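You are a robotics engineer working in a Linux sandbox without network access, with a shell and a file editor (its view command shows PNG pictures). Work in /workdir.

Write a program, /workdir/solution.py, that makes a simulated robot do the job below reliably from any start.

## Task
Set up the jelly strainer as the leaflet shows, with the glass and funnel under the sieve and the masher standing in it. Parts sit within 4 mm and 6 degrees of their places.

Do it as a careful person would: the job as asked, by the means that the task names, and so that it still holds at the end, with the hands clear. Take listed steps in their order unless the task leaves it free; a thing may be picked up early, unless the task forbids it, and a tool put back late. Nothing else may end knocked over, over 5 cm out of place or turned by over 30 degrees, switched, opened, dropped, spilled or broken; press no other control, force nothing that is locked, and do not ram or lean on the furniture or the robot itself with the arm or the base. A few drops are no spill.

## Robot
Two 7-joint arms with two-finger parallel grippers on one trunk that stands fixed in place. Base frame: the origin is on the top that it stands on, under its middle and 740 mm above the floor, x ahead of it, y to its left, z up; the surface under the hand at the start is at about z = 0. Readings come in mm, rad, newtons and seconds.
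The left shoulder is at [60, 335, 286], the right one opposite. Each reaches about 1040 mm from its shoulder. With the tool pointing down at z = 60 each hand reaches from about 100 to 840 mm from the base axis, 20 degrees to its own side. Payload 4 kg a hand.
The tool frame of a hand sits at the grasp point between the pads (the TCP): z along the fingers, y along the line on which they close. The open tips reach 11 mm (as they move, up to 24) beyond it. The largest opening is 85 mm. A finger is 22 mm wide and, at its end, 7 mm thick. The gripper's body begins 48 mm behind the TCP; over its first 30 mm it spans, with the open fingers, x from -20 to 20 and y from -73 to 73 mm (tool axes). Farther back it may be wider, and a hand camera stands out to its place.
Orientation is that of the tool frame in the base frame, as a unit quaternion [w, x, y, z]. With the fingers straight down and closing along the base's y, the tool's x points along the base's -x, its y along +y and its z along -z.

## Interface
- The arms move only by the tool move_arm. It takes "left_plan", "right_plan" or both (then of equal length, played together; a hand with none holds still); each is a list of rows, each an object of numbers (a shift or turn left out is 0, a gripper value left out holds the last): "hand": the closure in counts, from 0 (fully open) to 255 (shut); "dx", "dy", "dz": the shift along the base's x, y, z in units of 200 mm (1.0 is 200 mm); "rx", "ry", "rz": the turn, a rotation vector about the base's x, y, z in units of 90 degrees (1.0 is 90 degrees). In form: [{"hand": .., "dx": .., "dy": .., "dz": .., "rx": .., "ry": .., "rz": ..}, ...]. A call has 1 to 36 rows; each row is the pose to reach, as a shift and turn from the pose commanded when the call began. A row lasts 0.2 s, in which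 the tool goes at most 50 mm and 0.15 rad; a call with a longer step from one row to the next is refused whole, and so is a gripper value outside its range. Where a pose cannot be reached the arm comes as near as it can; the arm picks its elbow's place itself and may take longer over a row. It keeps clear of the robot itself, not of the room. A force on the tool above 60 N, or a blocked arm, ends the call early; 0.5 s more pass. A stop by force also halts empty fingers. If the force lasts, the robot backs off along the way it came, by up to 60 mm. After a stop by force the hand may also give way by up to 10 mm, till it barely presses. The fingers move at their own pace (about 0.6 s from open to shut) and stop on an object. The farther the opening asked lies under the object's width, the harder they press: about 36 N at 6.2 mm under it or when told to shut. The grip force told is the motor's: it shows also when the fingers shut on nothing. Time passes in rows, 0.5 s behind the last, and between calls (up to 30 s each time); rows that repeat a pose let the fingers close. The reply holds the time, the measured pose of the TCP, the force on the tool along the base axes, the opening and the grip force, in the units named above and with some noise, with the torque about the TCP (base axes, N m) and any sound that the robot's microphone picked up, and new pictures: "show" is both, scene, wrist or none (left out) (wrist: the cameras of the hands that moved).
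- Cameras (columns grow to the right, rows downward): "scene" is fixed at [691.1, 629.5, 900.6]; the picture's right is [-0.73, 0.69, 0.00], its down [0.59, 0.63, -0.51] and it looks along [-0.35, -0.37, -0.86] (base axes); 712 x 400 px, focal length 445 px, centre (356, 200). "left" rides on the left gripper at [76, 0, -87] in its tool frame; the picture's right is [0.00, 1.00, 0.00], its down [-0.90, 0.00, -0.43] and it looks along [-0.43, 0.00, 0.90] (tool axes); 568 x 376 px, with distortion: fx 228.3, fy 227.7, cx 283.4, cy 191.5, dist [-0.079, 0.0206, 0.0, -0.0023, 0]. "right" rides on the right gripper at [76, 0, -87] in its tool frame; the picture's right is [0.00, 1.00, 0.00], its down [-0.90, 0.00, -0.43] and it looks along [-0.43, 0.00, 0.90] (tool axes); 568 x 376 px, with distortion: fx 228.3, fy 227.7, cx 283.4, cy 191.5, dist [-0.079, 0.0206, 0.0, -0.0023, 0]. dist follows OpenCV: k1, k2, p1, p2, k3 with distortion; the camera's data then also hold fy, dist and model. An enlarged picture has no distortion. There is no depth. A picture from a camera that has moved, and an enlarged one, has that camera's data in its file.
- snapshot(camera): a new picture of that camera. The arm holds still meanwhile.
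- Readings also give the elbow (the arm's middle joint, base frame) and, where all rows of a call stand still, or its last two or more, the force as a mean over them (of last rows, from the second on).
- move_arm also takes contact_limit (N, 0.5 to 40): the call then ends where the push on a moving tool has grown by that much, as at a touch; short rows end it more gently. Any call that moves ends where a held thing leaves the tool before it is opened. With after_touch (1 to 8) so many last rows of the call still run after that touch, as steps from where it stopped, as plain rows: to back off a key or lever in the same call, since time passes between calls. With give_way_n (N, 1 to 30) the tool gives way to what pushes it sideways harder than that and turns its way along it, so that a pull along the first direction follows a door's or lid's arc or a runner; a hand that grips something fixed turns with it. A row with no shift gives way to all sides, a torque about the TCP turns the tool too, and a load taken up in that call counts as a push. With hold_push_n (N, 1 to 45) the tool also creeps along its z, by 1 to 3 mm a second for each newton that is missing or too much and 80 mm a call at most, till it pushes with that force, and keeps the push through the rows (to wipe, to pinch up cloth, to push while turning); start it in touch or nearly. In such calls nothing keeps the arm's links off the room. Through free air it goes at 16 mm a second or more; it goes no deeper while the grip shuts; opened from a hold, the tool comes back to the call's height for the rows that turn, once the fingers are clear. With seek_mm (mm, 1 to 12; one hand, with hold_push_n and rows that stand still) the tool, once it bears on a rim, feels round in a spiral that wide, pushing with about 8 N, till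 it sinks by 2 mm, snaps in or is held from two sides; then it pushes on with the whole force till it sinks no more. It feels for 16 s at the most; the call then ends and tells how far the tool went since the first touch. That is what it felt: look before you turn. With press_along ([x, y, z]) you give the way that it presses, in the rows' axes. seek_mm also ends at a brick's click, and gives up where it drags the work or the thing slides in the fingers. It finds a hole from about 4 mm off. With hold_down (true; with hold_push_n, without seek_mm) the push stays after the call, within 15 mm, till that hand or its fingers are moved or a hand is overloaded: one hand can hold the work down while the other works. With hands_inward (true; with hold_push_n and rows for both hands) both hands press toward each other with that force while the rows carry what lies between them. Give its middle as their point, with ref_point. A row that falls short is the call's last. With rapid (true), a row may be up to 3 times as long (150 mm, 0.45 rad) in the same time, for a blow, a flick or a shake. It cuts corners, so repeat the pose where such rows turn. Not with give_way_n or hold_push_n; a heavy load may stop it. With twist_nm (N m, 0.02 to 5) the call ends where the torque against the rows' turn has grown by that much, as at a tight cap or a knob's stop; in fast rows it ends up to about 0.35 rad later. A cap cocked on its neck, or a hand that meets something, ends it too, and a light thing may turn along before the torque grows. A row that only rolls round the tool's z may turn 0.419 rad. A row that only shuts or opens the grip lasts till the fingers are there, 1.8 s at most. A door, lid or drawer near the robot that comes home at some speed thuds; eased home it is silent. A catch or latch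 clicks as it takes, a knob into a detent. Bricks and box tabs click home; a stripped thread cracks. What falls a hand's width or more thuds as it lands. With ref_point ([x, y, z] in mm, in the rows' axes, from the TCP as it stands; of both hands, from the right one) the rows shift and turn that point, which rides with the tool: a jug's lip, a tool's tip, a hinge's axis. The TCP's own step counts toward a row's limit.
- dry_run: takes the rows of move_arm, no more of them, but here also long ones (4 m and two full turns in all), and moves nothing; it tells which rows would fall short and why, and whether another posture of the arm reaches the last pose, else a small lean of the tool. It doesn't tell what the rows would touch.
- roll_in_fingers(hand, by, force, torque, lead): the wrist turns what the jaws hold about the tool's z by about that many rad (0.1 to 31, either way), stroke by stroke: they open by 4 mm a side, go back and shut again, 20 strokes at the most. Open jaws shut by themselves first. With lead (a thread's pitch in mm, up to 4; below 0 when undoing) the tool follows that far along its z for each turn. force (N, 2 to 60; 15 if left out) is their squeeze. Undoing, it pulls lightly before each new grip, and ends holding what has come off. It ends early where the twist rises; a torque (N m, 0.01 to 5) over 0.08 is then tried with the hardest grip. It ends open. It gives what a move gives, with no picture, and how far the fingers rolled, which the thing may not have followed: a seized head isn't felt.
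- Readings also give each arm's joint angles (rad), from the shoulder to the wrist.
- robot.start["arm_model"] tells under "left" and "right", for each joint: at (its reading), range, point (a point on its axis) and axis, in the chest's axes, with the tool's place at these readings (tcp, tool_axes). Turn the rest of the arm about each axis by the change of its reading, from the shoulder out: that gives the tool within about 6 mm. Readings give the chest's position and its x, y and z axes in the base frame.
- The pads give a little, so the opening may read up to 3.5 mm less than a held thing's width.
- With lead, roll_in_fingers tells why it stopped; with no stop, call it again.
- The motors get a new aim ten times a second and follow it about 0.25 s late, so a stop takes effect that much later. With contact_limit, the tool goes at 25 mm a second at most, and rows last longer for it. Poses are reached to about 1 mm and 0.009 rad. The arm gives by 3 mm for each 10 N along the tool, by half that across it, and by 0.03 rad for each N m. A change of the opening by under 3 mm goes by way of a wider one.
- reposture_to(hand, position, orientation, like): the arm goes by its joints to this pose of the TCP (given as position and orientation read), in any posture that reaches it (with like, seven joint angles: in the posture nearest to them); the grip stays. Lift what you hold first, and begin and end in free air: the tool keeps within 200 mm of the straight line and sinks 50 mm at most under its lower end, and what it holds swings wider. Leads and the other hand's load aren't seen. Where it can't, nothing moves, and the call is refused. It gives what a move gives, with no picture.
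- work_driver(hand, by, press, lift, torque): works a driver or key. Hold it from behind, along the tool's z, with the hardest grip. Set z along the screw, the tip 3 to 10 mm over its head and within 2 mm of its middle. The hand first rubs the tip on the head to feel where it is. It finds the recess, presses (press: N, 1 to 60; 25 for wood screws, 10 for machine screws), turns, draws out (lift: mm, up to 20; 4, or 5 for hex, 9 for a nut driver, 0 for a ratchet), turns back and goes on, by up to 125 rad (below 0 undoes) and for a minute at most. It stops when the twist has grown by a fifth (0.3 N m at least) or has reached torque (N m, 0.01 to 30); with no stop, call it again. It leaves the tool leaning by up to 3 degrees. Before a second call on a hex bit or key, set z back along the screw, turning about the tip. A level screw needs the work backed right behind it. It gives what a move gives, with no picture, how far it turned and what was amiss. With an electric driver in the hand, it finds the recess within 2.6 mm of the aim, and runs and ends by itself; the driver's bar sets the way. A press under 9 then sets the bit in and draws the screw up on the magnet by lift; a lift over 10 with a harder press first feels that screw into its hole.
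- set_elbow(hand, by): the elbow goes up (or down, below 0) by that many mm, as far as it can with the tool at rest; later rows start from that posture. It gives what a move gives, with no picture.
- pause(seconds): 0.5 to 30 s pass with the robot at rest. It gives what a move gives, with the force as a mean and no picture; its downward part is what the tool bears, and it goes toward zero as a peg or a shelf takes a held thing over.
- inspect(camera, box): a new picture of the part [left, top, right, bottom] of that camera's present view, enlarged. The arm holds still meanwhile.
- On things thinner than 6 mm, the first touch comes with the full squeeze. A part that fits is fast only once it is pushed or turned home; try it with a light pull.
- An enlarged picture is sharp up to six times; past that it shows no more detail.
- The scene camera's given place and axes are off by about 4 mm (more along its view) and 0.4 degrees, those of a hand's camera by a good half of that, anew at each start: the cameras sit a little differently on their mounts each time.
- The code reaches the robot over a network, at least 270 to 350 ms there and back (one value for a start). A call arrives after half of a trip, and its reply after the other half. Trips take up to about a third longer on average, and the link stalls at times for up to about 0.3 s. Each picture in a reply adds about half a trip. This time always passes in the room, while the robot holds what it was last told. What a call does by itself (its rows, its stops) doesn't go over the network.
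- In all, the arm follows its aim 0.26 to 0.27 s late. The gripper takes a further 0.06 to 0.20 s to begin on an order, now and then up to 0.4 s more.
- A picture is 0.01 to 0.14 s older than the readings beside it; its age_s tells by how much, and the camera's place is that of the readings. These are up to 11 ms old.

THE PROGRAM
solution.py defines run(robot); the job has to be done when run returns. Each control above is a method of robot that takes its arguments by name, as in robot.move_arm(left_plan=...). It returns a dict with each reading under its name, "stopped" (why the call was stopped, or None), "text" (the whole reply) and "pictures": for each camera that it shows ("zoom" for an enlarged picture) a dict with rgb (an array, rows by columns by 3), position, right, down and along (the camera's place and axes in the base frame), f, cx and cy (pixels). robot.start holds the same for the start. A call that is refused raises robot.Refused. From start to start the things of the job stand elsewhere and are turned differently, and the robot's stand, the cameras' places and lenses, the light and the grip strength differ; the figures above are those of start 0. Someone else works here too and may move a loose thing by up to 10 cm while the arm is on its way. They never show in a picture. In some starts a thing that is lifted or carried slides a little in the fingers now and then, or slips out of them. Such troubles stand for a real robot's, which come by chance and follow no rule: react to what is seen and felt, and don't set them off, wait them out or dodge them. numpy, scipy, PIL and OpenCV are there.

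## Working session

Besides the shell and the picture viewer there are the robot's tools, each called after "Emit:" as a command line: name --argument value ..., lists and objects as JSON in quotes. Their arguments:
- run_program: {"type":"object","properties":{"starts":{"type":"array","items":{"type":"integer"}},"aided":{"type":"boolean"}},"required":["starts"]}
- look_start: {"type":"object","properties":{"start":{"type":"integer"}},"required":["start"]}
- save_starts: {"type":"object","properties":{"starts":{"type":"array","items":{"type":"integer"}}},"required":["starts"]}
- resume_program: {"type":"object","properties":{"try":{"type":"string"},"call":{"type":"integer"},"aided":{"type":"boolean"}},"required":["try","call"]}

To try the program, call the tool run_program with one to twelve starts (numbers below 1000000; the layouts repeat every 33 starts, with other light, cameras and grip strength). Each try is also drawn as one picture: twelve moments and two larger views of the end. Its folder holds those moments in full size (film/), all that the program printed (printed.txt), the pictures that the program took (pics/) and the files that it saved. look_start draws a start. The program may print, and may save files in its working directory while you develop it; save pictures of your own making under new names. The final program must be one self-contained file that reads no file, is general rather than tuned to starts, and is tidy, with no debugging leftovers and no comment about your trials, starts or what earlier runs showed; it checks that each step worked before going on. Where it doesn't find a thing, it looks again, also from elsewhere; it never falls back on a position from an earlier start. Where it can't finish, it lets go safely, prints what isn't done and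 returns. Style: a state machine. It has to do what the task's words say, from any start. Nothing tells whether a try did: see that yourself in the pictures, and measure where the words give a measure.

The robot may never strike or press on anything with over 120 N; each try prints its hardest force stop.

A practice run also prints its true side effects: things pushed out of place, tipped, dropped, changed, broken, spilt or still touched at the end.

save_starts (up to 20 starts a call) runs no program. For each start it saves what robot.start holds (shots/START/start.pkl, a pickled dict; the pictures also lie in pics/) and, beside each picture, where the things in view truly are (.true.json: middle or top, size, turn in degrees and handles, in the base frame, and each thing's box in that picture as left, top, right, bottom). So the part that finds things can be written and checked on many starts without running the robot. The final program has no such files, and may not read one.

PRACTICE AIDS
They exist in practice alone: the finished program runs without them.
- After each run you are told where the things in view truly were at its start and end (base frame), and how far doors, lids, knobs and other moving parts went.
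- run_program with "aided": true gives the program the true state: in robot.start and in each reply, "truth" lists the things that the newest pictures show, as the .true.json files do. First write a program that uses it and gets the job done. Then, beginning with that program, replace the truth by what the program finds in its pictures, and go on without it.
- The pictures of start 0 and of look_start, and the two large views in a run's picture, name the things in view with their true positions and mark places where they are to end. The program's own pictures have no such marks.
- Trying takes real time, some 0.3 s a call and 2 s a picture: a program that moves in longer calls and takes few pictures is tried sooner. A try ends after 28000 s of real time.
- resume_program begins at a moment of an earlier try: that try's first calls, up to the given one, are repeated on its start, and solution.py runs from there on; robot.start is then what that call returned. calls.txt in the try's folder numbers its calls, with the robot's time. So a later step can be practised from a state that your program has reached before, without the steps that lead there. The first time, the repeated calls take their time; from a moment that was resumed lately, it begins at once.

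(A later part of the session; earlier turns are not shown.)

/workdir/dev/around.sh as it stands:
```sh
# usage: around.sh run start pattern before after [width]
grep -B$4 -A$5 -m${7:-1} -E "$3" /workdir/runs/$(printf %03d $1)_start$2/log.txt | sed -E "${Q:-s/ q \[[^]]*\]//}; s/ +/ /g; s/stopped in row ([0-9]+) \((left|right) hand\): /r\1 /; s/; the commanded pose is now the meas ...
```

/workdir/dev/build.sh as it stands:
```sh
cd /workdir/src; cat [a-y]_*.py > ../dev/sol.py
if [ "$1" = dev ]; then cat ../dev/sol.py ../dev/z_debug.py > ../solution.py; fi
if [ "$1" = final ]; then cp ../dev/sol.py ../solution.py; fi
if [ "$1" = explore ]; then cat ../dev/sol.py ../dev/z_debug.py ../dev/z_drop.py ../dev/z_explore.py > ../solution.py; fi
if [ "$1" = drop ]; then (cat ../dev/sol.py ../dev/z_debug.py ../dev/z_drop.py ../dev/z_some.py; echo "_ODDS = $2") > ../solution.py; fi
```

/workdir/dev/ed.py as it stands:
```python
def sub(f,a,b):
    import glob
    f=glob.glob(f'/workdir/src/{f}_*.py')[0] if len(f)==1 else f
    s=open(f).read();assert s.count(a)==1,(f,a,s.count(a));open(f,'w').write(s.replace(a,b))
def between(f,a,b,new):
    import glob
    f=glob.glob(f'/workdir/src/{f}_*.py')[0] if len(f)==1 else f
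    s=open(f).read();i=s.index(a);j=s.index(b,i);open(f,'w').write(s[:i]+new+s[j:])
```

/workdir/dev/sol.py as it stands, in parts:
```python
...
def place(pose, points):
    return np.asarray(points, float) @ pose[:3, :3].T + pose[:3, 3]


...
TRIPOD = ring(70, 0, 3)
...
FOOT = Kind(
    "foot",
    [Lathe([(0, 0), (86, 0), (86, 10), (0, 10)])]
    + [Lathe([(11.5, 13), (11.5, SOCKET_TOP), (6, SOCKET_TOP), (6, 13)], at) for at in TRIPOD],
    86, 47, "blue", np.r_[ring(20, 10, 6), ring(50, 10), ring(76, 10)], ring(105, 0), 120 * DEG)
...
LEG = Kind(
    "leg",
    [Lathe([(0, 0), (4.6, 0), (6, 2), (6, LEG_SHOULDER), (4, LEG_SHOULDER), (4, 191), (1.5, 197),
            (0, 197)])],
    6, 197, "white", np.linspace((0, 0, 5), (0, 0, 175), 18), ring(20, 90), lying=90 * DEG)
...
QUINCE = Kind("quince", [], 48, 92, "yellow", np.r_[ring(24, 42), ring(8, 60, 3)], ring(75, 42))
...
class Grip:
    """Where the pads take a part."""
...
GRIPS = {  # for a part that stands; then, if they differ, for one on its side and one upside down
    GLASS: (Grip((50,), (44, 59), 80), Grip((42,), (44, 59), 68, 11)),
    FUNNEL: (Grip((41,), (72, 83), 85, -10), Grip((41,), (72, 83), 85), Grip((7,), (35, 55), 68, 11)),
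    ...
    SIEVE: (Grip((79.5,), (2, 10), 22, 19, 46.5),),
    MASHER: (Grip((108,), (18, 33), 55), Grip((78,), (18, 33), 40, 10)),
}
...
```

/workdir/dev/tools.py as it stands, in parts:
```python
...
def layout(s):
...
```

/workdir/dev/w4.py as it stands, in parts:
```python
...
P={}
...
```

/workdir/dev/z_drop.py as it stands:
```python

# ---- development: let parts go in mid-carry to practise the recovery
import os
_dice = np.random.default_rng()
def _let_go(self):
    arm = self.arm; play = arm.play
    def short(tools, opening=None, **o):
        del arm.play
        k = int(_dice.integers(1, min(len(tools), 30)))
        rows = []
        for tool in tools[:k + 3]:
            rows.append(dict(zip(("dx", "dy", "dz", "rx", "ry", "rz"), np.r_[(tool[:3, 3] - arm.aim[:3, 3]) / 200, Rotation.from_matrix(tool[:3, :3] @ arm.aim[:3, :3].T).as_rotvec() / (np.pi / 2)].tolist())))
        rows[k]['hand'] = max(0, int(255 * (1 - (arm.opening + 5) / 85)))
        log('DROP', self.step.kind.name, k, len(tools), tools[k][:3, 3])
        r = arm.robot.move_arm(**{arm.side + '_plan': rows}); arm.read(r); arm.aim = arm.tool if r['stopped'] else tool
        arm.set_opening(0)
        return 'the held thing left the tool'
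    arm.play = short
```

```bash
cd /workdir/dev; cat > e1.py <<'E'
from ed import *
sub('g','Grip((42,), (44, 59), 68, 11)','Grip((42, 56, 20), (44, 59), 68, 11)')
sub('g','Grip((78,), (18, 33), 40, 10)','Grip((78, 66, 92), (18, 33), 40, 10)')
E
python e1.py; sh build.sh; cat > mf3.py <<'E'
from mockfall import *
sol.PATIENCE=4
if __name__=='__main__':
    from multiprocessing import Pool
    with Pool(2) as P:
        for r in P.imap(fall,eval(sys.argv[1])):print(r[:120],flush=True)
E
OMP_NUM_THREADS=1 timeout 570 python mf3.py "[(0,0,0),(13,0,0),(11,7,0),(30,7,0),(1,0,0),(32,0,0),(1,7,0),(2,7,0)]"; python - <<'E'
from tools import *
for n in (0,13,11,30,26):
    T=layout(n);print(n,{k.name:v[0][:2,3].round().tolist() for k,v in T.items() if k not in (LEG,QUINCE)},place(T[FOOT][0],TRIPOD)[:,:2].round().tolist())
E
```

```text
0 glass0 FAIL [405.  54.] -67  cpu75 approach: the glass is out of reach; approach: the glass is out of reach; approach:
13 glass0 OK [465. -72.] -58 l0 >0 l-45 >45 cpu12 
11 masher7 FAIL [295.  76.] -154 l-29 >-28 r-6 >-4 l-4 >-4 r-38 >56 cpu26 Not in place: masher; 
30 masher7 FAIL [351. -54.] 93  cpu62 approach: the masher is out of reach; approach: the masher is out of reach; approa
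1 glass0 OK [478. 334.] 24 l0 >0 l-34 >56 cpu8 
32 glass0 OK [54. 91.] 123 r0 >0 r34 >-56 cpu10 
1 masher7 OK [171.  24.] 6 r12 >12 r-39 >56 r0 >0 cpu18 
2 masher7 OK [ 186. -115.] 121 l5 >4 r38 >-56 r-0 >-0 cpu19 
0 {'foot': [431.0, 186.0], 'glass': [272.0, 352.0], 'funnel': [668.0, 370.0], 'hoop': [162.0, 159.0], 'sieve': [214.0, -55.0], 'masher': [353.0, 5.0], 'leg block': [544.0, 433.0], 'leaflet': [632.0, -67.0]} [[487.0, 228.0], [367.0, 213.0], [440.0, 117.0]]
13 {'foot': [357.0, -112.0], 'glass': [433.0, 56.0], 'funnel': [220.0, 139.0], 'hoop': [106.0, -176.0], 'sieve': [247.0, -353.0], 'masher': [426.0, -280.0], 'leaflet': [623.0, -138.0], 'leg block': [340.0, 110.0]} [[427.0, -107.0], [318.0, -54.0], [326.0, -175.0]]
11 {'foot': [212.0, 165.0], 'glass': [239.0, 356.0], 'funnel': [106.0, 454.0], 'hoop': [149.0, -90.0], 'sieve': [372.0, -77.0], 'masher': [370.0, 213.0], 'leaflet': [598.0, 204.0], 'leg block': [358.0, 374.0]} [[281.0, 174.0], [170.0, 221.0], [185.0, 101.0]]
30 {'foot': [242.0, -8.0], 'glass': [245.0, 153.0], 'funnel': [8.0, 188.0], 'hoop': [196.0, -198.0], 'sieve': [368.0, -382.0], 'masher': [395.0, -203.0], 'leaflet': [587.0, -53.0], 'leg block': [359.0, 218.0]} [[312.0, -7.0], [206.0, 52.0], [208.0, -69.0]]
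26 {'foot': [207.0, 19.0], 'glass': [379.0, 23.0], 'funnel': [192.0, 242.0], 'hoop': [234.0, -189.0], 'sieve': [250.0, -405.0], 'masher': [395.0, -134.0], 'leg block': [398.0, 170.0], 'leaflet': [629.0, -24.0]} [[276.0, 10.0], [180.0, 83.0], [165.0, -37.0]]
```

```bash
cd /workdir/dev; cat z_drop.py z_some.py | head -60; sh build.sh drop "[0.8,0.3,0.2,0.2,0,0,0.3,0.8]"
```

```text
# ---- development: let parts go in mid-carry to practise the recovery
import os
_dice = np.random.default_rng()
def _let_go(self):
    arm = self.arm; play = arm.play
    def short(tools, opening=None, **o):
        del arm.play
        k = int(_dice.integers(1, min(len(tools), 30)))
        rows = []
        for tool in tools[:k + 3]:
            rows.append(dict(zip(("dx", "dy", "dz", "rx", "ry", "rz"), np.r_[(tool[:3, 3] - arm.aim[:3, 3]) / 200, Rotation.from_matrix(tool[:3, :3] @ arm.aim[:3, :3].T).as_rotvec() / (np.pi / 2)].tolist())))
        rows[k]['hand'] = max(0, int(255 * (1 - (arm.opening + 5) / 85)))
        log('DROP', self.step.kind.name, k, len(tools), tools[k][:3, 3])
        r = arm.robot.move_arm(**{arm.side + '_plan': rows}); arm.read(r); arm.aim = arm.tool if r['stopped'] else tool
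        arm.set_opening(0)
        return 'the held thing left the tool'
    arm.play = short
_carry0 = Job.carry
def _carry(self):
    i = STEPS.index(self.step)
    if i not in _S.setdefault('tried', set()):
        _S['tried'].add(i)
        if _dice.uniform() < _ODDS[i]: _let_go(self)
    return _carry0(self)
Job.carry = _carry
```

Emit:
run_program --starts '[30,3,15,26]' --aided true

```text
start 30: the program ran to its end; ended at 829 s after 356 calls; force stops 0; side effects: none; picture: runs/027_start30/film.png
truly, at the start (base frame, mm): strainer foot middle [242.0, -8.0, 24.0], turned -89.0 degrees; strainer leg middle [368.0, 268.0, 107.0], turned -101.0 degrees; strainer leg middle [359.0, 218.0, 107.0], turned -101.0 degrees; strainer leg middle [350.0, 169.0, 107.0], turned -101.0 degrees; jelly glass middle [245.0, 153.0, 39.0], turned -52.0 degrees; jam funnel middle [8.0, 188.0, 23.0], turned 154.0 degrees; sieve hoop middle [208.0, -197.0, 8.0], turned -85.0 degrees; cone sieve middle [368.0, -382.0, 42.0], turned 165.0 degrees; wooden masher middle [395.0, -203.0, 61.0], turned -125.0 degrees; leaflet middle [587.0, -53.0, 133.0], turned -96.0 degrees; leg block middle [359.0, 218.0, 19.0], turned -101.0 degrees; windfall quince middle [603.0, -426.0, 42.0], turned -90.0 degrees; windfall quince middle [521.0, -511.0, 42.0], turned 10.0 degrees; windfall quince middle [645.0, -528.0, 37.0], turned -40.0 degrees
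truly, at the end (base frame, mm): strainer foot middle [242.0, -8.0, 24.0], turned -89.0 degrees; strainer leg middle [209.0, -69.0, 112.0], turned -101.0 degrees; strainer leg middle [206.0, 52.0, 112.0], turned -86.0 degrees; strainer leg middle [312.0, -6.0, 112.0], turned -101.0 degrees; jelly glass middle [243.0, -8.0, 52.0], turned -128.0 degrees; jam funnel middle [243.0, -8.0, 100.0], turned 154.0 degrees; sieve hoop middle [255.0, -8.0, 199.0], turned -89.0 degrees; cone sieve middle [244.0, -8.0, 180.0], turned 166.0 degrees; wooden masher middle [244.0, -8.0, 203.0], turned -117.0 degrees; leg block middle [359.0, 218.0, 19.0], turned -101.0 degrees
carry: the held thing left the tool
carry: the held thing left the tool
lay_down: the masher had to be put down for a new grip
The strainer is set up.

start 3: the program ran to its end; ended at 631 s after 217 calls; force stops 0; side effects: none; picture: runs/027_start3/film.png
truly, at the start (base frame, mm): strainer foot middle [265.0, -291.0, 24.0], turned -84.0 degrees; strainer leg middle [304.0, -43.0, 107.0], turned -87.0 degrees; strainer leg middle [306.0, -93.0, 107.0], turned -87.0 degrees; strainer leg middle [309.0, -143.0, 107.0], turned -87.0 degrees; jam funnel middle [299.0, 58.0, 23.0], turned 83.0 degrees; sieve hoop middle [185.0, -554.0, 8.0], turned 44.0 degrees; cone sieve middle [440.0, -592.0, 42.0], turned 37.0 degrees; wooden masher middle [455.0, -174.0, 61.0], turned -79.0 degrees; windfall quince middle [603.0, -726.0, 42.0], turned -90.0 degrees; windfall quince middle [521.0, -811.0, 42.0], turned 10.0 degrees; stewing pan middle [580.0, 205.0, 46.0], turned 75.0 degrees; windfall quince middle [645.0, -828.0, 37.0], turned -40.0 degrees; leaflet middle [644.0, -267.0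, 133.0], turned -96.0 degrees
truly, at the end (base frame, mm): strainer foot middle [265.0, -291.0, 24.0], turned -84.0 degrees; strainer leg middle [304.0, -43.0, 107.0], turned -87.0 degrees; strainer leg middle [306.0, -93.0, 107.0], turned -87.0 degrees; strainer leg middle [309.0, -143.0, 107.0], turned -87.0 degrees; jelly glass middle [458.0, 21.0, 27.0], turned 165.0 degrees; jam funnel middle [299.0, 58.0, 23.0], turned 83.0 degrees; sieve hoop middle [185.0, -554.0, 8.0], turned 44.0 degrees; cone sieve middle [440.0, -592.0, 42.0], turned 37.0 degrees; wooden masher middle [455.0, -174.0, 61.0], turned -79.0 degrees; stewing pan middle [580.0, 205.0, 46.0], turned 75.0 degrees
carry: the held thing left the tool
lay_down: the glass had to be put down for a new grip
grasp: the fingers touched something on their way round the glass
grasp: the fingers touched something on their way round the glass
grasp: the fingers touched something on their way round the glass
grasp: the fingers touched something on their way round the glass
grasp: the fingers touched something on their way round the glass
grasp: the fingers touched something on their way round the glass
Not in place: glass, funnel, leg, leg, leg, hoop, sieve, masher

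start 15: the program ran to its end; ended at 1251 s after 435 calls; force stops 0; side effects: none; picture: runs/027_start15/film.png
truly, at the start (base frame, mm): strainer foot middle [247.0, 100.0, 24.0], turned -90.0 degrees; strainer leg middle [323.0, 368.0, 107.0], turned -91.0 degrees; strainer leg middle [322.0, 318.0, 107.0], turned -91.0 degrees; strainer leg middle [321.0, 268.0, 107.0], turned -91.0 degrees; jelly glass middle [230.0, 278.0, 39.0], turned 29.0 degrees; jam funnel middle [186.0, 433.0, 23.0], turned 9.0 degrees; sieve hoop middle [233.0, -85.0, 8.0], turned -90.0 degrees; cone sieve middle [387.0, -206.0, 42.0], turned -8.0 degrees; wooden masher middle [255.0, -241.0, 61.0], turned 113.0 degrees; stewing pan middle [580.0, 605.0, 46.0], turned 75.0 degrees; leaflet middle [498.0, 120.0, 133.0], turned -96.0 degrees; leg block middle [322.0, 318.0, 19.0], turned -91.0 degrees
truly, at the end (base frame, mm): strainer foot middle [247.0, 100.0, 24.0], turned -90.0 degrees; strainer leg middle [212.0, 39.0, 112.0], turned -91.0 degrees; strainer leg middle [212.0, 161.0, 112.0], turned -84.0 degrees; strainer leg middle [317.0, 100.0, 112.0], turned -91.0 degrees; jelly glass middle [246.0, 101.0, 52.0], turned 29.0 degrees; jam funnel middle [246.0, 101.0, 100.0], turned 9.0 degrees; sieve hoop middle [260.0, 100.0, 199.0], turned -90.0 degrees; cone sieve middle [345.0, 36.0, 49.0], turned 88.0 degrees; wooden masher middle [255.0, -241.0, 61.0], turned 113.0 degrees; leg block middle [322.0, 318.0, 19.0], turned -91.0 degrees; windfall quince middle [521.0, -411.0, 42.0], turned 10.0 degrees
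approach: the glass is not where it was
carry: the held thing left the tool
grasp: the fingers touched something on their way round the sieve
grasp: the fingers touched something on their way round the sieve
grasp: the fingers touched something on their way round the sieve
grasp: the fingers touched something on their way round the sieve
grasp: the fingers touched something on their way round the sieve
grasp: the fingers touched something on their way round the sieve
grasp: the fingers touched something on their way round the sieve
Not in place: sieve, masher

start 26: the program ran to its end; ended at 960 s after 416 calls; force stops 0; side effects: none; picture: runs/027_start26/film.png
truly, at the start (base frame, mm): strainer foot middle [207.0, 19.0, 24.0], turned -97.0 degrees; strainer leg middle [374.0, 214.0, 107.0], turned -62.0 degrees; strainer leg middle [398.0, 170.0, 107.0], turned -62.0 degrees; strainer leg middle [422.0, 126.0, 107.0], turned -62.0 degrees; jelly glass middle [379.0, 23.0, 39.0], turned 117.0 degrees; jam funnel middle [192.0, 242.0, 23.0], turned 49.0 degrees; sieve hoop middle [246.0, -190.0, 8.0], turned -93.0 degrees; cone sieve middle [250.0, -405.0, 42.0], turned -91.0 degrees; wooden masher middle [395.0, -134.0, 61.0], turned -116.0 degrees; leg block middle [398.0, 170.0, 19.0], turned -62.0 degrees; leaflet middle [629.0, -24.0, 133.0], turned -103.0 degrees; stewing pan middle [580.0, 505.0, 46.0], turned 75.0 degrees; windfall quince middle [603.0, -426.0, 42.0], turned -90.0 degrees
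truly, at the end (base frame, mm): strainer foot middle [207.0, 19.0, 24.0], turned -97.0 degrees; strainer leg middle [165.0, -38.0, 112.0], turned -62.0 degrees; strainer leg middle [179.0, 83.0, 112.0], turned -62.0 degrees; strainer leg middle [276.0, 11.0, 112.0], turned -108.0 degrees; jelly glass middle [206.0, 19.0, 52.0], turned 4.0 degrees; jam funnel middle [207.0, 19.0, 100.0], turned 37.0 degrees; sieve hoop middle [220.0, 17.0, 199.0], turned -97.0 degrees; cone sieve middle [208.0, 18.0, 180.0], turned -90.0 degrees; wooden masher middle [208.0, 19.0, 203.0], turned -116.0 degrees; leg block middle [398.0, 170.0, 19.0], turned -62.0 degrees
carry: the held thing left the tool
lay_down: the glass had to be put down for a new grip
carry: the held thing left the tool
carry: the held thing left the tool
lay_down: the leg had to be put down for a new grip
The strainer is set up.
```

```bash
cd /workdir/dev; python story.py 27 3 | sed -E 's/AUD[0-9]+ m[^;]*; //g; s/fingers touched something on their way round/TCH/g' | cut -c1-700;  python story.py 27 15 | sed -E 's/AUD[0-9]+ m[^;]*; //g; s/fingers touched something on their way round/TCH/g' | cut -c1-800; sh around.sh 27 3 "SETBACK the fingers touched" 3 0 120 3; sh around.sh 27 15 "SETBACK the fingers touched" 3 0 120 3; cat pan.py | head -40
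```

```text
== 027_start3
26 DROP glass 11 15  263,-290,234 | EXA11 m.70 l91/92 e1 @483,-288,29; APP12 m.54 l91/92 e1 d0; GRA13 m.52 l91/92 e1 d0; LAY14 m.59 l90/91 e1 d1; <70 LAY: glass had to be put down for a new grip> EXA15 m.69 l92/92 e1 @452,-18,28; APP16 m.79 l92/92 e1 d0; <93 GRA: TCH glass> EXA17 m.70 l92/92 e1 @452,-18,28; APP18 m.79 l92/92 e1 d0; <118 GRA: TCH glass> EXA19 m.68 l92/92 e1 @452,-18,28; APP20 m.79 l92/92 e0 d1; <141 GRA: TCH glass> EXA21 m.72 l92/92 e1 @452,-18,29; APP22 m.78 l92/92 e1 d0; <165 GRA: TCH glass> EXA23 m.70 l92/92 e1 @452,-18,28; APP24 m.78 l92/92 e1 d0; <188 GRA: TCH glass> EXA25 m.67 l92/92 e1 @452,-18,29; APP26 m.78 l92/92 e1 d0; <212 GRA: TCH glass> 
== 027_start15
<41 APP: glass is not where it was> EXA19 m.64 l0/0 e1 @162,237,-0; APP20 m.59 l0/0 e1 d0; GRA21 m.49 l0/0 e1 d0; INS22 m.54 l0/0 e1 d0; CHE24 m.69 l0/0 e1 d1; 
199 DROP sieve 5 13  364,-85,326 | EXA63 m.70 l168/168 e1 @304,14,93; APP64 m.78 l168/168 e1 d1; <237 GRA: TCH sieve> EXA65 m.70 l168/168 e1 @306,14,93; APP66 m.75 l168/168 e1 d1; <268 GRA: TCH sieve> EXA67 m.70 l168/168 e1 @309,15,92; APP68 m.77 l168/168 e1 d1; <298 GRA: TCH sieve> EXA69 m.72 l168/168 e0 @310,15,92; APP70 m.75 l168/168 e1 d1; <333 GRA: TCH sieve> EXA71 m.71 l168/168 e1 @310,15,92; APP72 m.78 l168/168 e1 d1; <365 GRA: TCH sieve> EXA73 m.71 l168/168 e0 @311,15,92; APP74 m.78 l168/168 e1 d1; <399 GRA: TCH sieve> EXA75 m.75 l169/169 e1 @326,22,92; APP76 m.75 l169/169 e1 d1; <431 GRA: TCH sieve> 
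[91 242] move r 2 [458.4 30.2 78.3] F [-1.1 0.1 0.2] w 68.2 0.1 
[92 243] move r 2 cl6 [459.2 30.2 79.6] F [-1.2 0.2 -0.6] w 68.2 0.0 
[93 246] move r 10 cl4 [459.4 28.9 55.7] F [0.0 0.0 0.4] w 68.2 0.0 r8 TOUCH; the commanded pose now lies on the row's l
[93 246] SETBACK the fingers touched something on their way round the glass
--
[116 316] move r 2 cl6 [459.2 30.8 80.5] F [-0.4 0.1 -0.6] w 68.3 0.0 
[117 317] move r 2 cl6 [458.9 29.8 78.0] F [0.2 -0.1 0.2] w 68.3 0.1 
[118 319] move r 10 cl4 [457.9 29.9 55.3] F [0.3 -0.2 -0.5] w 68.3 0.2 r7 TOUCH; the commanded pose now lies on the row'
[118 319] SETBACK the fingers touched something on their way round the glass
--
[139 386] GRASP glass 
[140 388] move r 2 [459.7 30.4 79.4] F [-0.5 0.1 0.4] w 68.5 0.1 
[141 390] move r 10 cl4 [460.3 31.3 54.9] F [0.3 -0.3 1.3] w 68.5 0.1 r8 TOUCH; the commanded pose now lies on the row's
[141 390] SETBACK the fingers touched something on their way round the glass
[235 565] move r 2 cl6 [263.7 -11.7 128.1] F [-0.5 -0.2 0.8] w 22.3 0.0 
[236 566] move r 2 cl6 [263.6 -12.1 127.5] F [-0.1 -0.7 0.2] w 22.3 0.1 
[237 568] move r 21 cl4 [263.1 -12.1 107.3] F [-0.2 -0.3 0.0] w 22.3 0.0 r7 TOUCH; the commanded pose now lies on the ro
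[237 568] SETBACK the fingers touched something on their way round the sieve
--
[266 679] GRASP sieve 
[267 680] move r 2 [266.2 -12.2 127.2] F [-0.4 -0.3 -0.2] w 22.2 0.0 
[268 683] move r 21 cl4 [266.3 -12.6 106.5] F [0.8 0.6 0.0] w 22.2 0.2 r7 TOUCH; the commanded pose now lies on the row'
[268 683] SETBACK the fingers touched something on their way round the sieve
--
[296 782] GRASP sieve 
[297 784] move r 2 [270.4 -12.2 127.1] F [0.5 0.0 0.0] w 22.2 0.0 
[298 786] move r 21 cl4 [269.8 -12.0 107.1] F [-0.3 -0.9 0.0] w 22.2 0.1 r6 TOUCH; the commanded pose now lies on the ro
[298 786] SETBACK the fingers touched something on their way round the sieve
from tools import *
for d in sorted(glob.glob('/workdir/runs/01[3-7]_*')):
    n=int(d.split('start')[-1]);S=Survey([View(*v) for v in pickle.load(open(d+'/fits.pkl','rb'))['surveys'][0]])
    T=[t['centre'] for q in (n%33,n) if glob.glob(f'/workdir/shots/{q}') for t in truth(q) if 'pan' in t['name']][:1]
    print(n,[(p[:2,3].astype(int).tolist(),round(float(c),2)) for p,c in S.candidates(PAN,MAST[:1]+[Rod((60,y,0),(60,y,150),53) for y in(330,-330)],2)],T,end='; ')
```

```bash
cd /workdir && ls . src dev && cat dev/build.sh && wc -l src/*
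```

```text
.:
dev
pics
runs
shots
solution.py
src
start0
v

dev:
around.sh
bak1
brief.sh
build.sh
c1.py
c2.py
c3.py
cam4r.npy
common.py
ds.py
e1.py
ed.py
f1.py
f2.py
f3.py
fall1.py
fe.py
g1.py
g2.py
g3.py
h1.py
h2.py
h3.py
h4.py
ik0.py
lib0.py
m1.py
m2.py
m3.py
m4.py
m5.py
meas.py
mf2.py
mf3.py
mk10.py
mk2.py
mk3.py
mk4.py
mk5.py
mk6.py
mk7.py
mk8.py
mk9.py
mock.py
mockfall.py
p2.py
p3.py
p4.py
pan.py
prof.py
show.py
sol.py
story.py
summ.py
survey_run.py
tools.py
w1.py
w2.py
w3.py
w4.py
w5.py
w6.py
z_debug.py
z_drop.py
z_explore.py
z_some.py

src:
a_head.py
b_view.py
c_motion.py
d_shapes.py
e_fit.py
f_find.py
g_bench.py
h_plan.py
i_job.py
cd /workdir/src; cat [a-y]_*.py > ../dev/sol.py
if [ "$1" = dev ]; then cat ../dev/sol.py ../dev/z_debug.py > ../solution.py; fi
if [ "$1" = final ]; then cp ../dev/sol.py ../solution.py; fi
if [ "$1" = explore ]; then cat ../dev/sol.py ../dev/z_debug.py ../dev/z_drop.py ../dev/z_explore.py > ../solution.py; fi
if [ "$1" = drop ]; then (cat ../dev/sol.py ../dev/z_debug.py ../dev/z_drop.py ../dev/z_some.py; echo "_ODDS = $2") > ../solution.py; fi
   94 src/a_head.py
   87 src/b_view.py
  338 src/c_motion.py
  188 src/d_shapes.py
  156 src/e_fit.py
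  146 src/f_find.py
  267 src/g_bench.py
  162 src/h_plan.py
  379 src/i_job.py
 1817 total
```

```bash
cd /workdir && cat src/a_head* src/g_bench* src/h_plan*
```

```text
"""Sets up the jelly strainer in the leaflet's order: glass, funnel, legs, hoop, sieve, masher.

Parts are found by colour and measured by fitting their outlines to enlarged hand-camera
pictures. Every move is tried first on a model of the arms. Lengths are in mm, angles in rad.
A tool pose is (x, y, z, yaw, pitch, roll); all angles 0 is fingers down, camera looking ahead.
A part's pose is a 4 x 4 frame whose origin is the middle of its underside.
"""
from collections import defaultdict
from contextlib import suppress
from dataclasses import dataclass
from enum import Enum, auto
from functools import cached_property
from itertools import islice, product

import cv2
import numpy as np
from scipy.ndimage import grey_dilation
from scipy.optimize import least_squares
from scipy.spatial.transform import Rotation

UP = np.array([0.0, 0.0, 1.0])
FINGERS_DOWN = np.diag([-1.0, 1.0, -1.0])
DEG = np.pi / 180


class Setback(Exception):
    """A step did not go as it should."""


class Lost(Setback):
    """A thing is not where it was last seen."""


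# ---------------------------------------------------------------- geometry

def unit(v):
    return v / np.maximum(np.linalg.norm(v, axis=-1, keepdims=True), 1e-9)


def wrap(angle, period=2 * np.pi):
    return (angle + period / 2) % period - period / 2


def heading(angle):
    angle = np.asarray(angle, float)
    return np.stack([np.cos(angle), np.sin(angle), np.zeros_like(angle)], -1)


def frame(origin=(0, 0, 0), axes=np.eye(3)):
    result = np.eye(4)
    result[:3, :3], result[:3, 3] = axes, origin
    return result


def upright(x, y, z=0.0, yaw=0.0):
    return frame((x, y, z), Rotation.from_rotvec(UP * yaw).as_matrix())


def place(pose, points):
    return np.asarray(points, float) @ pose[:3, :3].T + pose[:3, 3]


def yaw_of(pose):
    return np.arctan2(pose[1, 0] - pose[0, 1], pose[0, 0] + pose[1, 1])


def lean_of(pose):
    return np.arccos(np.clip(pose[2, 2], -1, 1))


def toppled(pose):
    return lean_of(pose) > 25 * DEG


def gap(a, b):
    """The level distance between the origins of two frames."""
    return np.linalg.norm(a[:2, 3] - b[:2, 3])


def tool_axes(poses):
    return Rotation.from_euler("ZYX", poses[..., 3:]).as_matrix() @ FINGERS_DOWN


def tool_frame(pose):
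    return frame(pose[:3], tool_axes(np.asarray(pose, float)))


def tool_pose(tool):
    return np.r_[tool[:3, 3], Rotation.from_matrix(tool[:3, :3] @ FINGERS_DOWN).as_euler("ZYX")]


def raised(pose, by):
    return pose + np.array([0, 0, by, 0, 0, 0.0])



# ---------------------------------------------------------------- the leaflet's steps

STEEPEST = 58 * DEG  # the tool's greatest tilt from straight down
PLAY = 1.2           # of the funnel, the sieve and the masher in the parts that bear them


@dataclass(frozen=True, eq=False)
class Grip:
    """Where the pads take a part."""
    heights: tuple       # on the part, the best first
    widths: tuple        # between which the opening reads while they hold it
    opening: float       # on the way there and away
    beyond: float = 0.0  # how far beyond the TCP they touch
    radius: float = 0.0  # of the rim that they pinch; 0 if they span the part

    def frames(self, part):
        """The frames, in the part's own, that the tool may have."""
        tilts = np.array([12, 24, 34] + [45, 56, 73, 90, 107, 124, 135] * int(toppled(part))) * DEG
        sides = (90 * DEG, -90 * DEG) if self.radius else (90 * DEG,)
        for height, tilt, side in product(self.heights, np.r_[0, tilts, -tilts], sides):
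            height += 7 * abs(np.sin(tilt)) * bool(self.radius) * np.sign(np.cos(tilt))
            yield tool_frame([-self.radius, 0, height, side, tilt, 0]) @ frame(-self.beyond * UP)

    def takes(self, kind, part, hold):
        """The tool's poses for this frame that close on a level line and keep off the ground."""
        skin, poses = place(part, kind.skin), []
        for tool in (pose @ hold for pose in alike(kind, part)):
            if -tool[2, 2] > np.cos(STEEPEST) and abs(tool[2, 1]) < 0.22:
                apart = np.linalg.norm(skin[:, :2] - place(tool, self.beyond * UP)[:2], axis=1)
                ground = skin[apart < kind.radius + 20, 2].min()
                half = self.widths[0] / 2 + 8
                tips = place(tool, corners((-11, 11), (-half, half), (tip_reach(np.mean(self.widths)),)))
                poses.append(raised(tool_pose(tool), max(ground * (ground > 4) + 1.2 - tips[:, 2].min(), 0)))
        return np.reshape(poses, (-1, 6))


GRIPS = {  # for a part that stands; then, if they differ, for one on its side and one upside down
    GLASS: (Grip((50,), (44, 59), 80), Grip((42, 56, 20), (44, 59), 68, 11)),
    FUNNEL: (Grip((41,), (72, 83), 85, -10), Grip((41,), (72, 83), 85), Grip((7,), (35, 55), 68, 11)),
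    LEG: (Grip((160,), (6, 15), 36), Grip((105, 135, 165, 60), (6, 15), 24, 15)),
    HOOP: (Grip((9.5,), (3, 12), 28, 17, 52.5),),
    SIEVE: (Grip((79.5,), (2, 10), 22, 19, 46.5),),
    MASHER: (Grip((108,), (18, 33), 55), Grip((78, 66, 92), (18, 33), 40, 10)),
}


def grip_for(kind, part):
    return GRIPS[kind][:1 + int(toppled(part)) + int(lean_of(part) > 150 * DEG)][-1]


@dataclass(frozen=True, eq=False)
class Step:
    kind: Kind
    seat: np.ndarray     # where its underside belongs, in the foot's frame
    depth: float         # how far it goes in
    inside: Kind = None  # the part on which it is centred

    @property
    def lift(self):
        """How far the part has to rise to come free."""
        return 48 if self.kind is LEG else 20


GLASS_SEAT = FOOT_PLATE * UP
FUNNEL_SEAT = GLASS_SEAT + (GLASS.height - FUNNEL_LEDGE) * UP
HOOP_SEAT = (FOOT_PLATE + LEG_SHOULDER) * UP
SIEVE_SEAT = HOOP_SEAT + (HOOP.height - SIEVE_FLANGE) * UP
STEPS = [
    Step(GLASS, GLASS_SEAT, SOCKET_TOP - FOOT_PLATE),
    Step(FUNNEL, FUNNEL_SEAT, FUNNEL_LEDGE, GLASS),
    *(Step(LEG, socket + FOOT_PLATE * UP, SOCKET_TOP - FOOT_PLATE) for socket in TRIPOD),
    Step(HOOP, HOOP_SEAT, LEG.height - LEG_SHOULDER),
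    Step(SIEVE, SIEVE_SEAT, SIEVE_FLANGE + 4, HOOP),
    Step(MASHER, SIEVE_SEAT + SIEVE_FLOOR * UP, SIEVE.height - SIEVE_FLOOR, SIEVE),
]


def alike(kind, pose):
    """The poses in which a thing of this kind looks as it does in the given one."""
    if toppled(pose) and not kind.period:  # begin with its y axis level
        pose = pose @ upright(0, 0, 0, np.arctan2(pose[2, 1], pose[2, 0]))
    return [pose @ upright(0, 0, 0, turn) for turn in np.arange(0, 2 * np.pi - 0.01, kind.period or 15 * DEG)]


@dataclass(frozen=True, eq=False)
class Seat:
    """A place in which a part is to stand."""
    kind: Kind
    pose: np.ndarray
    depth: float

    def puttings(self, tool, held):
        """The tool's poses that would put the held part there."""
        pose = self.pose if self.kind.period else upright(*self.pose[:3, 3], yaw_of(tool @ held))
        tools = [one @ np.linalg.inv(held) for one in alike(self.kind, pose)]
        return np.reshape([tool_pose(one) for one in tools if -one[2, 2] > np.cos(STEEPEST + 0.2)], (-1, 6))


class Bed(Seat):
    """A bare place on which a part is to be laid on its side, with its top toward the frame's x."""

    def puttings(self, tool, held):
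        def miss(pitch):
            part = tool_frame([0, 0, 0, 0, pitch, 0]) @ held
            return abs(lean_of(part) - (self.kind.lying or 48 * DEG)) + 0.05 * abs(pitch)

        best, poses = min(np.linspace(-STEEPEST, STEEPEST, 59), key=miss), []
        for pitch in {best, np.clip(best, -46 * DEG, 46 * DEG)}:
            tool = tool_frame([0, 0, 0, 0, pitch, 0])
            tool = np.linalg.inv(ground_under(self.kind, tool @ held)) @ tool
            poses += [tool_pose(self.pose @ upright(0, 0, 0, turn * DEG) @ tool)
                      for turn in (0, 8, -8) if miss(pitch) < 24 * DEG]
        return np.reshape(poses, (-1, 6))


def ground_under(kind, part):
    """The level frame on which a toppled part lies, with x toward its top."""
    x, y, _ = place(part, kind.middle)
    return upright(x, y, place(part, kind.skin)[:, 2].min(), np.arctan2(part[1, 2], part[0, 2]))


class Bench:
    """What is known of the things on the table."""

    def __init__(self):
        self.poses = {}                       # of the things that stand by themselves, by kind
        self.doubted = defaultdict(list)      # where a closer look did not show a kind
        self.upset = {}                       # the kinds that may have fallen, and where to look first
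        self.stocked = list(BLOCK_HOLES)      # the holes of the block that hold a leg
        self.chosen = None                    # the hole of the leg that is being fetched
        self.built = {}                       # for each step done, its part's place in the foot's frame
        self.quinces, self.walls, self.bare = [], [], None

    def sought(self):
        """The kinds to look for: the plainest first, and last those that may have fallen."""
        loose = {step.kind for step in STEPS if step not in self.built} - {LEG}
        kinds = [kind for kind in (FOOT, HOOP, FUNNEL, BLOCK, SIEVE, GLASS, MASHER, LEG, LEAFLET)
                 if kind in {FOOT, BLOCK, LEAFLET, *loose, *self.upset}]
        return sorted(kinds, key=lambda kind: kind in self.upset)

    def doubt(self, kind):
        """Notes that a thing was not found as it was expected."""
        if kind in self.poses:
            self.doubted[kind].append(self.poses[kind])
        if kind not in (FOOT, BLOCK, LEG):
            self.upset.setdefault(kind, [])

    def take_stock(self, survey, columns, in_hand):
        """Finds everything anew. Returns the kinds that are missing."""
        if LEG not in self.upset and self.poses.pop(LEG, None) is not None:
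            self.stocked.append(self.chosen)
        taken = MAST[:1] + columns
        self.bare = np.minimum(survey.bare, clearance(taken, TABLE[:, :, None], 30))
        self.quinces = [Slab(pose, QUINCE.height, radius=QUINCE.radius)
                        for pose, colour in survey.candidates(QUINCE, taken, 4) if colour > 0.4]
        missing = []
        for kind in self.sought():
            if kind is in_hand:
                continue
            known = [self.poses[kind]] if kind in self.poses else []
            pose = survey.find(kind, taken + self.quinces, known, self.doubted[kind], self.upset.get(kind),
                               self.fixtures())
            if pose is not None:
                self.note(kind, pose)
                taken = taken + self.solids(kind)
            elif kind is not LEAFLET and (kind is not BLOCK or self.stocked):
                missing.append(kind)
        return missing

    def note_walls(self, survey):
        """Notes the walls at the sides, with room for cupboards. They lie well beyond the work."""
        self.walls = []
        for outward in (1, -1):
            beyond = [outward * pose[1, 3] + 250 for kind, pose in self.poses.items() if kind not in self.upset]
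            distance = max(survey.wall(outward), *beyond, 0)
            if np.isfinite(distance):
                self.walls += [Slab(upright(0, outward * (distance + 200)), 2000, (2000, 200)),
                               Slab(upright(0, outward * distance, 600), 1400, (2000, 130))]

    def note(self, kind, pose):
        """Notes a roughly measured pose. The foot and the block keep the order of their holes."""
        known = self.poses.get(kind)
        if kind in (FOOT, BLOCK) and known is not None:
            pose = min(alike(kind, pose), key=lambda one: abs(wrap(yaw_of(one) - yaw_of(known))))
            if kind is FOOT and abs(place(pose, TRIPOD) - place(known, TRIPOD)).max() < 3:
                return
        self.poses[kind] = pose

    def solids(self, kind):
        pose = self.poses[kind]
        if kind is LEAFLET:
            slope = Rotation.from_rotvec((-np.arctan2(*(SHEET[2] - SHEET[1])[1:]), 0, 0)).as_matrix()
            return [Slab(pose @ frame((0, SHEET[0, 1], 0), slope), 305, (225, 6)),
                    Slab(pose @ upright(0, 70), kind.height, (225, 30))]
        if kind is BLOCK:
            return [Slab(pose, kind.height, (80, 35))] + [
                Slab(pose @ frame(hole), LEG.height, radius=LEG.radius) for hole in self.stocked]
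        if kind is FOOT:
            return ([Slab(pose, FOOT_PLATE, radius=kind.radius)]
                    + [Slab(pose @ frame(socket), SOCKET_TOP, radius=12) for socket in TRIPOD]
                    + [Slab(pose @ frame(at), step.kind.height, radius=min(step.kind.radius, 56))
                       for step, at in self.built.items()])
        if kind is HOOP:
            return [Slab(pose @ frame(piece.at), piece.z.max(), radius=piece.r.max()) for piece in kind.pieces]
        return [Slab(pose, kind.height, radius=kind.radius)]

    def obstacles(self, but=None):
        return MAST + self.walls + self.quinces + [
            solid for kind in self.poses if kind is not but for solid in self.solids(kind)]

    def built_pieces(self, but=None):
        return [piece.shifted(at) for step, at in self.built.items() if step is not but
                for piece in step.kind.pieces]

    def fixtures(self, but=None):
        """The stand and the leg block as they are now: their pieces, and their poses."""
        pieces = {FOOT: FOOT.pieces + self.built_pieces(but),
                  BLOCK: BLOCK.pieces + [LEG.pieces[0].shifted(hole) for hole in self.stocked]}
        return [(pieces[kind], self.poses[kind]) for kind in pieces if kind in self.poses]

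    def next_part(self, kind):
        """The pose of the part to be taken; of legs, the one in the block nearest to the foot."""
        if kind is LEG and self.stocked and LEG not in self.poses and LEG not in self.upset:
            self.stocked.sort(key=lambda hole: gap(self.poses[BLOCK] @ frame(hole), self.poses[FOOT]))
            self.chosen = self.stocked.pop(0)
            self.poses[LEG] = self.poses[BLOCK] @ frame(self.chosen)
        if kind not in self.poses:
            self.upset.setdefault(kind, [])
            raise Lost(f"the {kind.name} has not been found")
        return self.poses[kind]

    def seat(self, step):
        """Where a step's part goes: as near to its place as its play in the part under it allows."""
        centre = next((at for done, at in self.built.items() if done.kind is step.inside), step.seat)
        aside = (centre - step.seat) * (1, 1, 0)
        aside = unit(aside) * max(np.linalg.norm(aside) - PLAY, 0)
        return Seat(step.kind, self.poses[FOOT] @ frame(step.seat + aside), step.depth)

    def offset(self, step, part):
        """How far the middle of a step's part is from its place, in the foot's frame."""
        return place(np.linalg.inv(self.poses[FOOT]) @ part, step.kind.middle) - step.kind.middle - step.seat

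    def sits_right(self, step, part, within=3.2):
        return np.linalg.norm(self.offset(step, part)) < within and lean_of(part) < 5 * DEG

    def tick_off(self, step, part):
        self.built[step] = step.seat + self.offset(step, part) * (1, 1, 0)
        for notes in (self.poses, self.upset, self.doubted):
            notes.pop(step.kind, None)

    def reopen(self, step):
        """Notes that a step's part was not seen to sit right."""
        self.built.pop(step, None)
        self.upset[step.kind] = [self.seat(step).pose]

    def clearings(self, kind, points):
        """The roomiest place about each of the points, each apart from the others."""
        room = np.minimum(self.bare + 20, clearance(self.obstacles(but=kind), TABLE[:, :, None], 0))
        for point in points:
            merit = np.minimum(room, 170) - 0.25 * np.linalg.norm(TABLE - point, axis=-1)
            merit[room < max(kind.radius, kind.height / 2)] = -np.inf
            if np.isfinite(merit.max()):
                spot = TABLE[np.unravel_index(merit.argmax(), merit.shape)]
                room[np.linalg.norm(TABLE - spot, axis=-1) < 130] = 0
                yield frame(spot)


# ---------------------------------------------------------------- planning for both arms

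CARRY_HEIGHT = 130.0  # of the finger tips or the load over the table
HOVER = 28.0          # of a part over what it goes into


class Team:
    """The two arms at the bench: where they can go, and how."""

    def __init__(self, robot, bench):
        self.bench, self.arms = bench, [Arm(robot, side) for side in ("left", "right")]
        self.free = []                  # the arms that may move
        self.tried = defaultdict(list)  # the grips planned so far, by arm and step

    @property
    def ready(self):
        return [arm for arm in self.free if arm.calibrated]

    def enlist(self, views):
        """Frees the arms that the views show to be far enough from the walls."""
        self.bench.note_walls(Survey(views))
        self.free = [arm for arm in self.arms
                     if arm in self.free or clearance(self.bench.walls, arm.chain.shoulder[None], 0) > 210]

    def other(self, arm):
        return self.arms[arm is self.arms[0]]

    def obstacles(self, arm):
        other = self.other(arm)
        return self.bench.obstacles() + other.chain.rods(other.joints)

    @staticmethod
    def way(arm, joints, start, goals, balls, obstacles, sink=0.0):
        """The number of the first goal that has a clear way, and that way; or None."""
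        for number, goal in enumerate(goals):
            poses = arm.chain.route(joints, start, goal, balls, obstacles, balls[:, 2].max() + CARRY_HEIGHT, sink)
            if poses is not None:
                return number, poses
        return None

    def travel(self, arm, goals, sink=0.0, detour=True):
        """Goes to the first of the goals that has a clear way, and returns its number.

        If none has, it goes by way of a resting pose, where it takes a plainer posture.
        """
        balls, obstacles = arm.balls(), self.obstacles(arm)
        arm.raise_elbow(balls, obstacles)
        found = self.way(arm, arm.joints, arm.pose, goals, balls, obstacles, sink)
        rests = self.rests(arm, [frame(goals[0][:3])]) if not found and detour and len(goals) else []
        if len(rests):
            self.travel(arm, [*rests, raised(arm.pose, 120), raised(arm.pose, 60)], detour=False)
            arm.swing(cheapest(rests, np.linalg.norm((rests - arm.pose)[:, :3], axis=1), 5), balls, obstacles)
            return self.travel(arm, goals, sink, detour=False)
        trouble = arm.glide(found[1]) if found else f"the {arm.side} arm has no clear way"
        if trouble:
            raise Setback(trouble)
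        arm.raise_elbow(balls, obstacles)
        return found[0]

    def rests(self, arm, work):
        """The arm's resting poses: first those that keep well away from the places of work."""
        rests = arm.rests[np.isfinite(arm.chain.strain(arm.rests, [0], arm.balls(), self.bench.walls))]
        away = np.min([np.linalg.norm(rests[:, :2] - pose[:2, 3], axis=1) for pose in work], axis=0)
        return rests[np.argsort(-np.minimum(away, 320), kind="stable")] if arm in self.free else rests[:0]

    def park(self, arm, work):
        rests = self.rests(arm, work)
        if len(rests) and np.linalg.norm(rests[0, :3] - arm.pose[:3]) > 10:
            self.travel(arm, rests)

    def face(self, arm, point, before_camera, used, pitch=12 * DEG):
        """Brings the point to that place before the camera, if it can from a side not yet used."""
        poses = np.array([(0, 0, 0, yaw * DEG, pitch + more * DEG, 0)
                          for yaw, more in product(range(0, 360, 20), (-22, -7, 8, 23))])
        poses[:, :3] = point - tool_axes(poses) @ place(arm.mount, before_camera)
        cost = arm.chain.strain(poses, [-15, 0], arm.balls(), self.obstacles(arm)) + 100 * abs(poses[:, 4] - pitch)
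        for view in used:
            cost += 200 * np.exp(-wrap(poses[:, 3] - tool_pose(view.tool)[3]) ** 2 / 3)
        goals = cheapest(poses, cost, 6)
        if len(goals):
            self.travel(arm, goals)
            arm.rest()
        return len(goals) > 0

    @staticmethod
    def hovers(arm, starts, seat, held, balls, obstacles):
        """The tool's poses with the part over its seat, and what each costs from each of the starts."""
        poses = arm.chain.unwound(seat.puttings(tool_frame(starts[0]), held))
        rises = [0, max(seat.depth + HOVER, CARRY_HEIGHT - seat.pose[2, 3])]
        strain = arm.chain.strain(poses, rises, balls, obstacles)
        twist = abs(arm.chain.unwound(starts)[:, 3, None] - poses[:, 3])
        return raised(poses, seat.depth + HOVER), strain + 20 * twist + tilting(poses)

    def picks(self, arm, step, part, seat):
        """The cost of taking the part to a seat with this arm, and the best frames to grip it in."""
        other = self.other(arm)
        rests = self.rests(other, [part, seat.pose])
        parked = other.chain.posture(rests)[0][0] if len(rests) else other.joints
        obstacles = self.bench.obstacles(but=step.kind) + other.chain.rods(parked)
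        grip = grip_for(step.kind, part)
        balls, takes, costs = hand_balls(grip.opening), np.zeros((0, 6)), np.zeros(0)
        for number, hold in enumerate(grip.frames(part)):
            poses = grip.takes(step.kind, part, hold)
            taking = arm.chain.strain(poses, [0, 70, CARRY_HEIGHT], balls, obstacles) + tilting(poses)
            if np.isfinite(taking).any():
                putting = self.hovers(arm, poses, seat, np.linalg.inv(hold), balls, obstacles)[1]
                takes = np.r_[takes, poses]
                costs = np.r_[costs, taking + putting.min(1, initial=np.inf) + 3 * number]
        for pose in self.tried[arm, step]:
            apart = np.c_[(takes - pose)[:, :3], 60 * wrap(takes - pose)[:, 3:]]
            costs += 500 * (np.linalg.norm(apart, axis=1) < 25)
        good = []
        for number in cheapest(np.arange(len(takes)), costs, 12):
            held, start = np.linalg.inv(tool_frame(takes[number])) @ part, raised(takes[[number]], step.lift)
            hovers, strains = self.hovers(arm, start, seat, held, balls, obstacles)
            loaded = np.r_[balls, load_balls(step.kind, held)] + (0, 0, 0, 6)
            joints = arm.chain.posture(start)[0][0]
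            if self.way(arm, joints, start[0], cheapest(hovers, strains[0], 3), loaded, obstacles):
                good.append(number)
            if len(good) == 3:
                break
        stretch = 0.4 * max(gap(part, frame(arm.chain.shoulder)) - 450, 0)
        return costs[good].min(initial=np.inf) + stretch, [tool_frame(pose) for pose in takes[good]]

    def seats(self, step, part):
        """Where a part may go, the best first: a fallen one may be stood up or turned in a clearing."""
        yield self.bench.seat(step)
        if toppled(part):
            points = [(380, aside * arm.outward, 0) for aside in (100, 300) for arm in self.ready]
            spots = list(self.bench.clearings(step.kind, points))
            yield from (Seat(step.kind, spot, 0) for spot in spots if step.kind is not LEG)
            for turn, spot in product((90, -90, 45, -45, 135, -135, 0, 180), spots):
                yield Bed(step.kind, spot @ upright(0, 0, 0, turn * DEG), 0)

    def leads_on(self, step, bed):
        """Whether a part that lies on the bed can be set upright from there."""
        lying = bed.pose @ step.kind.resting(step.kind.lying)
        seat = self.bench.seat(step) if step.kind is LEG else Seat(step.kind, bed.pose, 0)
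        return any(self.picks(arm, step, lying, seat)[1] for arm in self.ready)

    def assign(self, step, part, favourite):
        """The best arm for a part, its frames to grip it in, and where it is to take it; or None."""
        makeshift = None
        for seat in self.seats(step, part):
            options = [(*self.picks(arm, step, part, seat), arm) for arm in self.ready]
            if any(option[1] for option in options):
                _, tools, arm = min(options, key=lambda option: option[0] + 40 * (option[2] is not favourite))
                if not isinstance(seat, Bed) or self.leads_on(step, seat):
                    return arm, tools, seat
                makeshift = makeshift or (arm, tools, seat)
        return makeshift


def tilting(poses):
    return 150 * abs(poses[:, 4]) + 450 * poses[:, 4] ** 2


def cheapest(things, costs, count):
    order = np.argsort(costs)[:count]
    return things[order[np.isfinite(costs[order])]]
```

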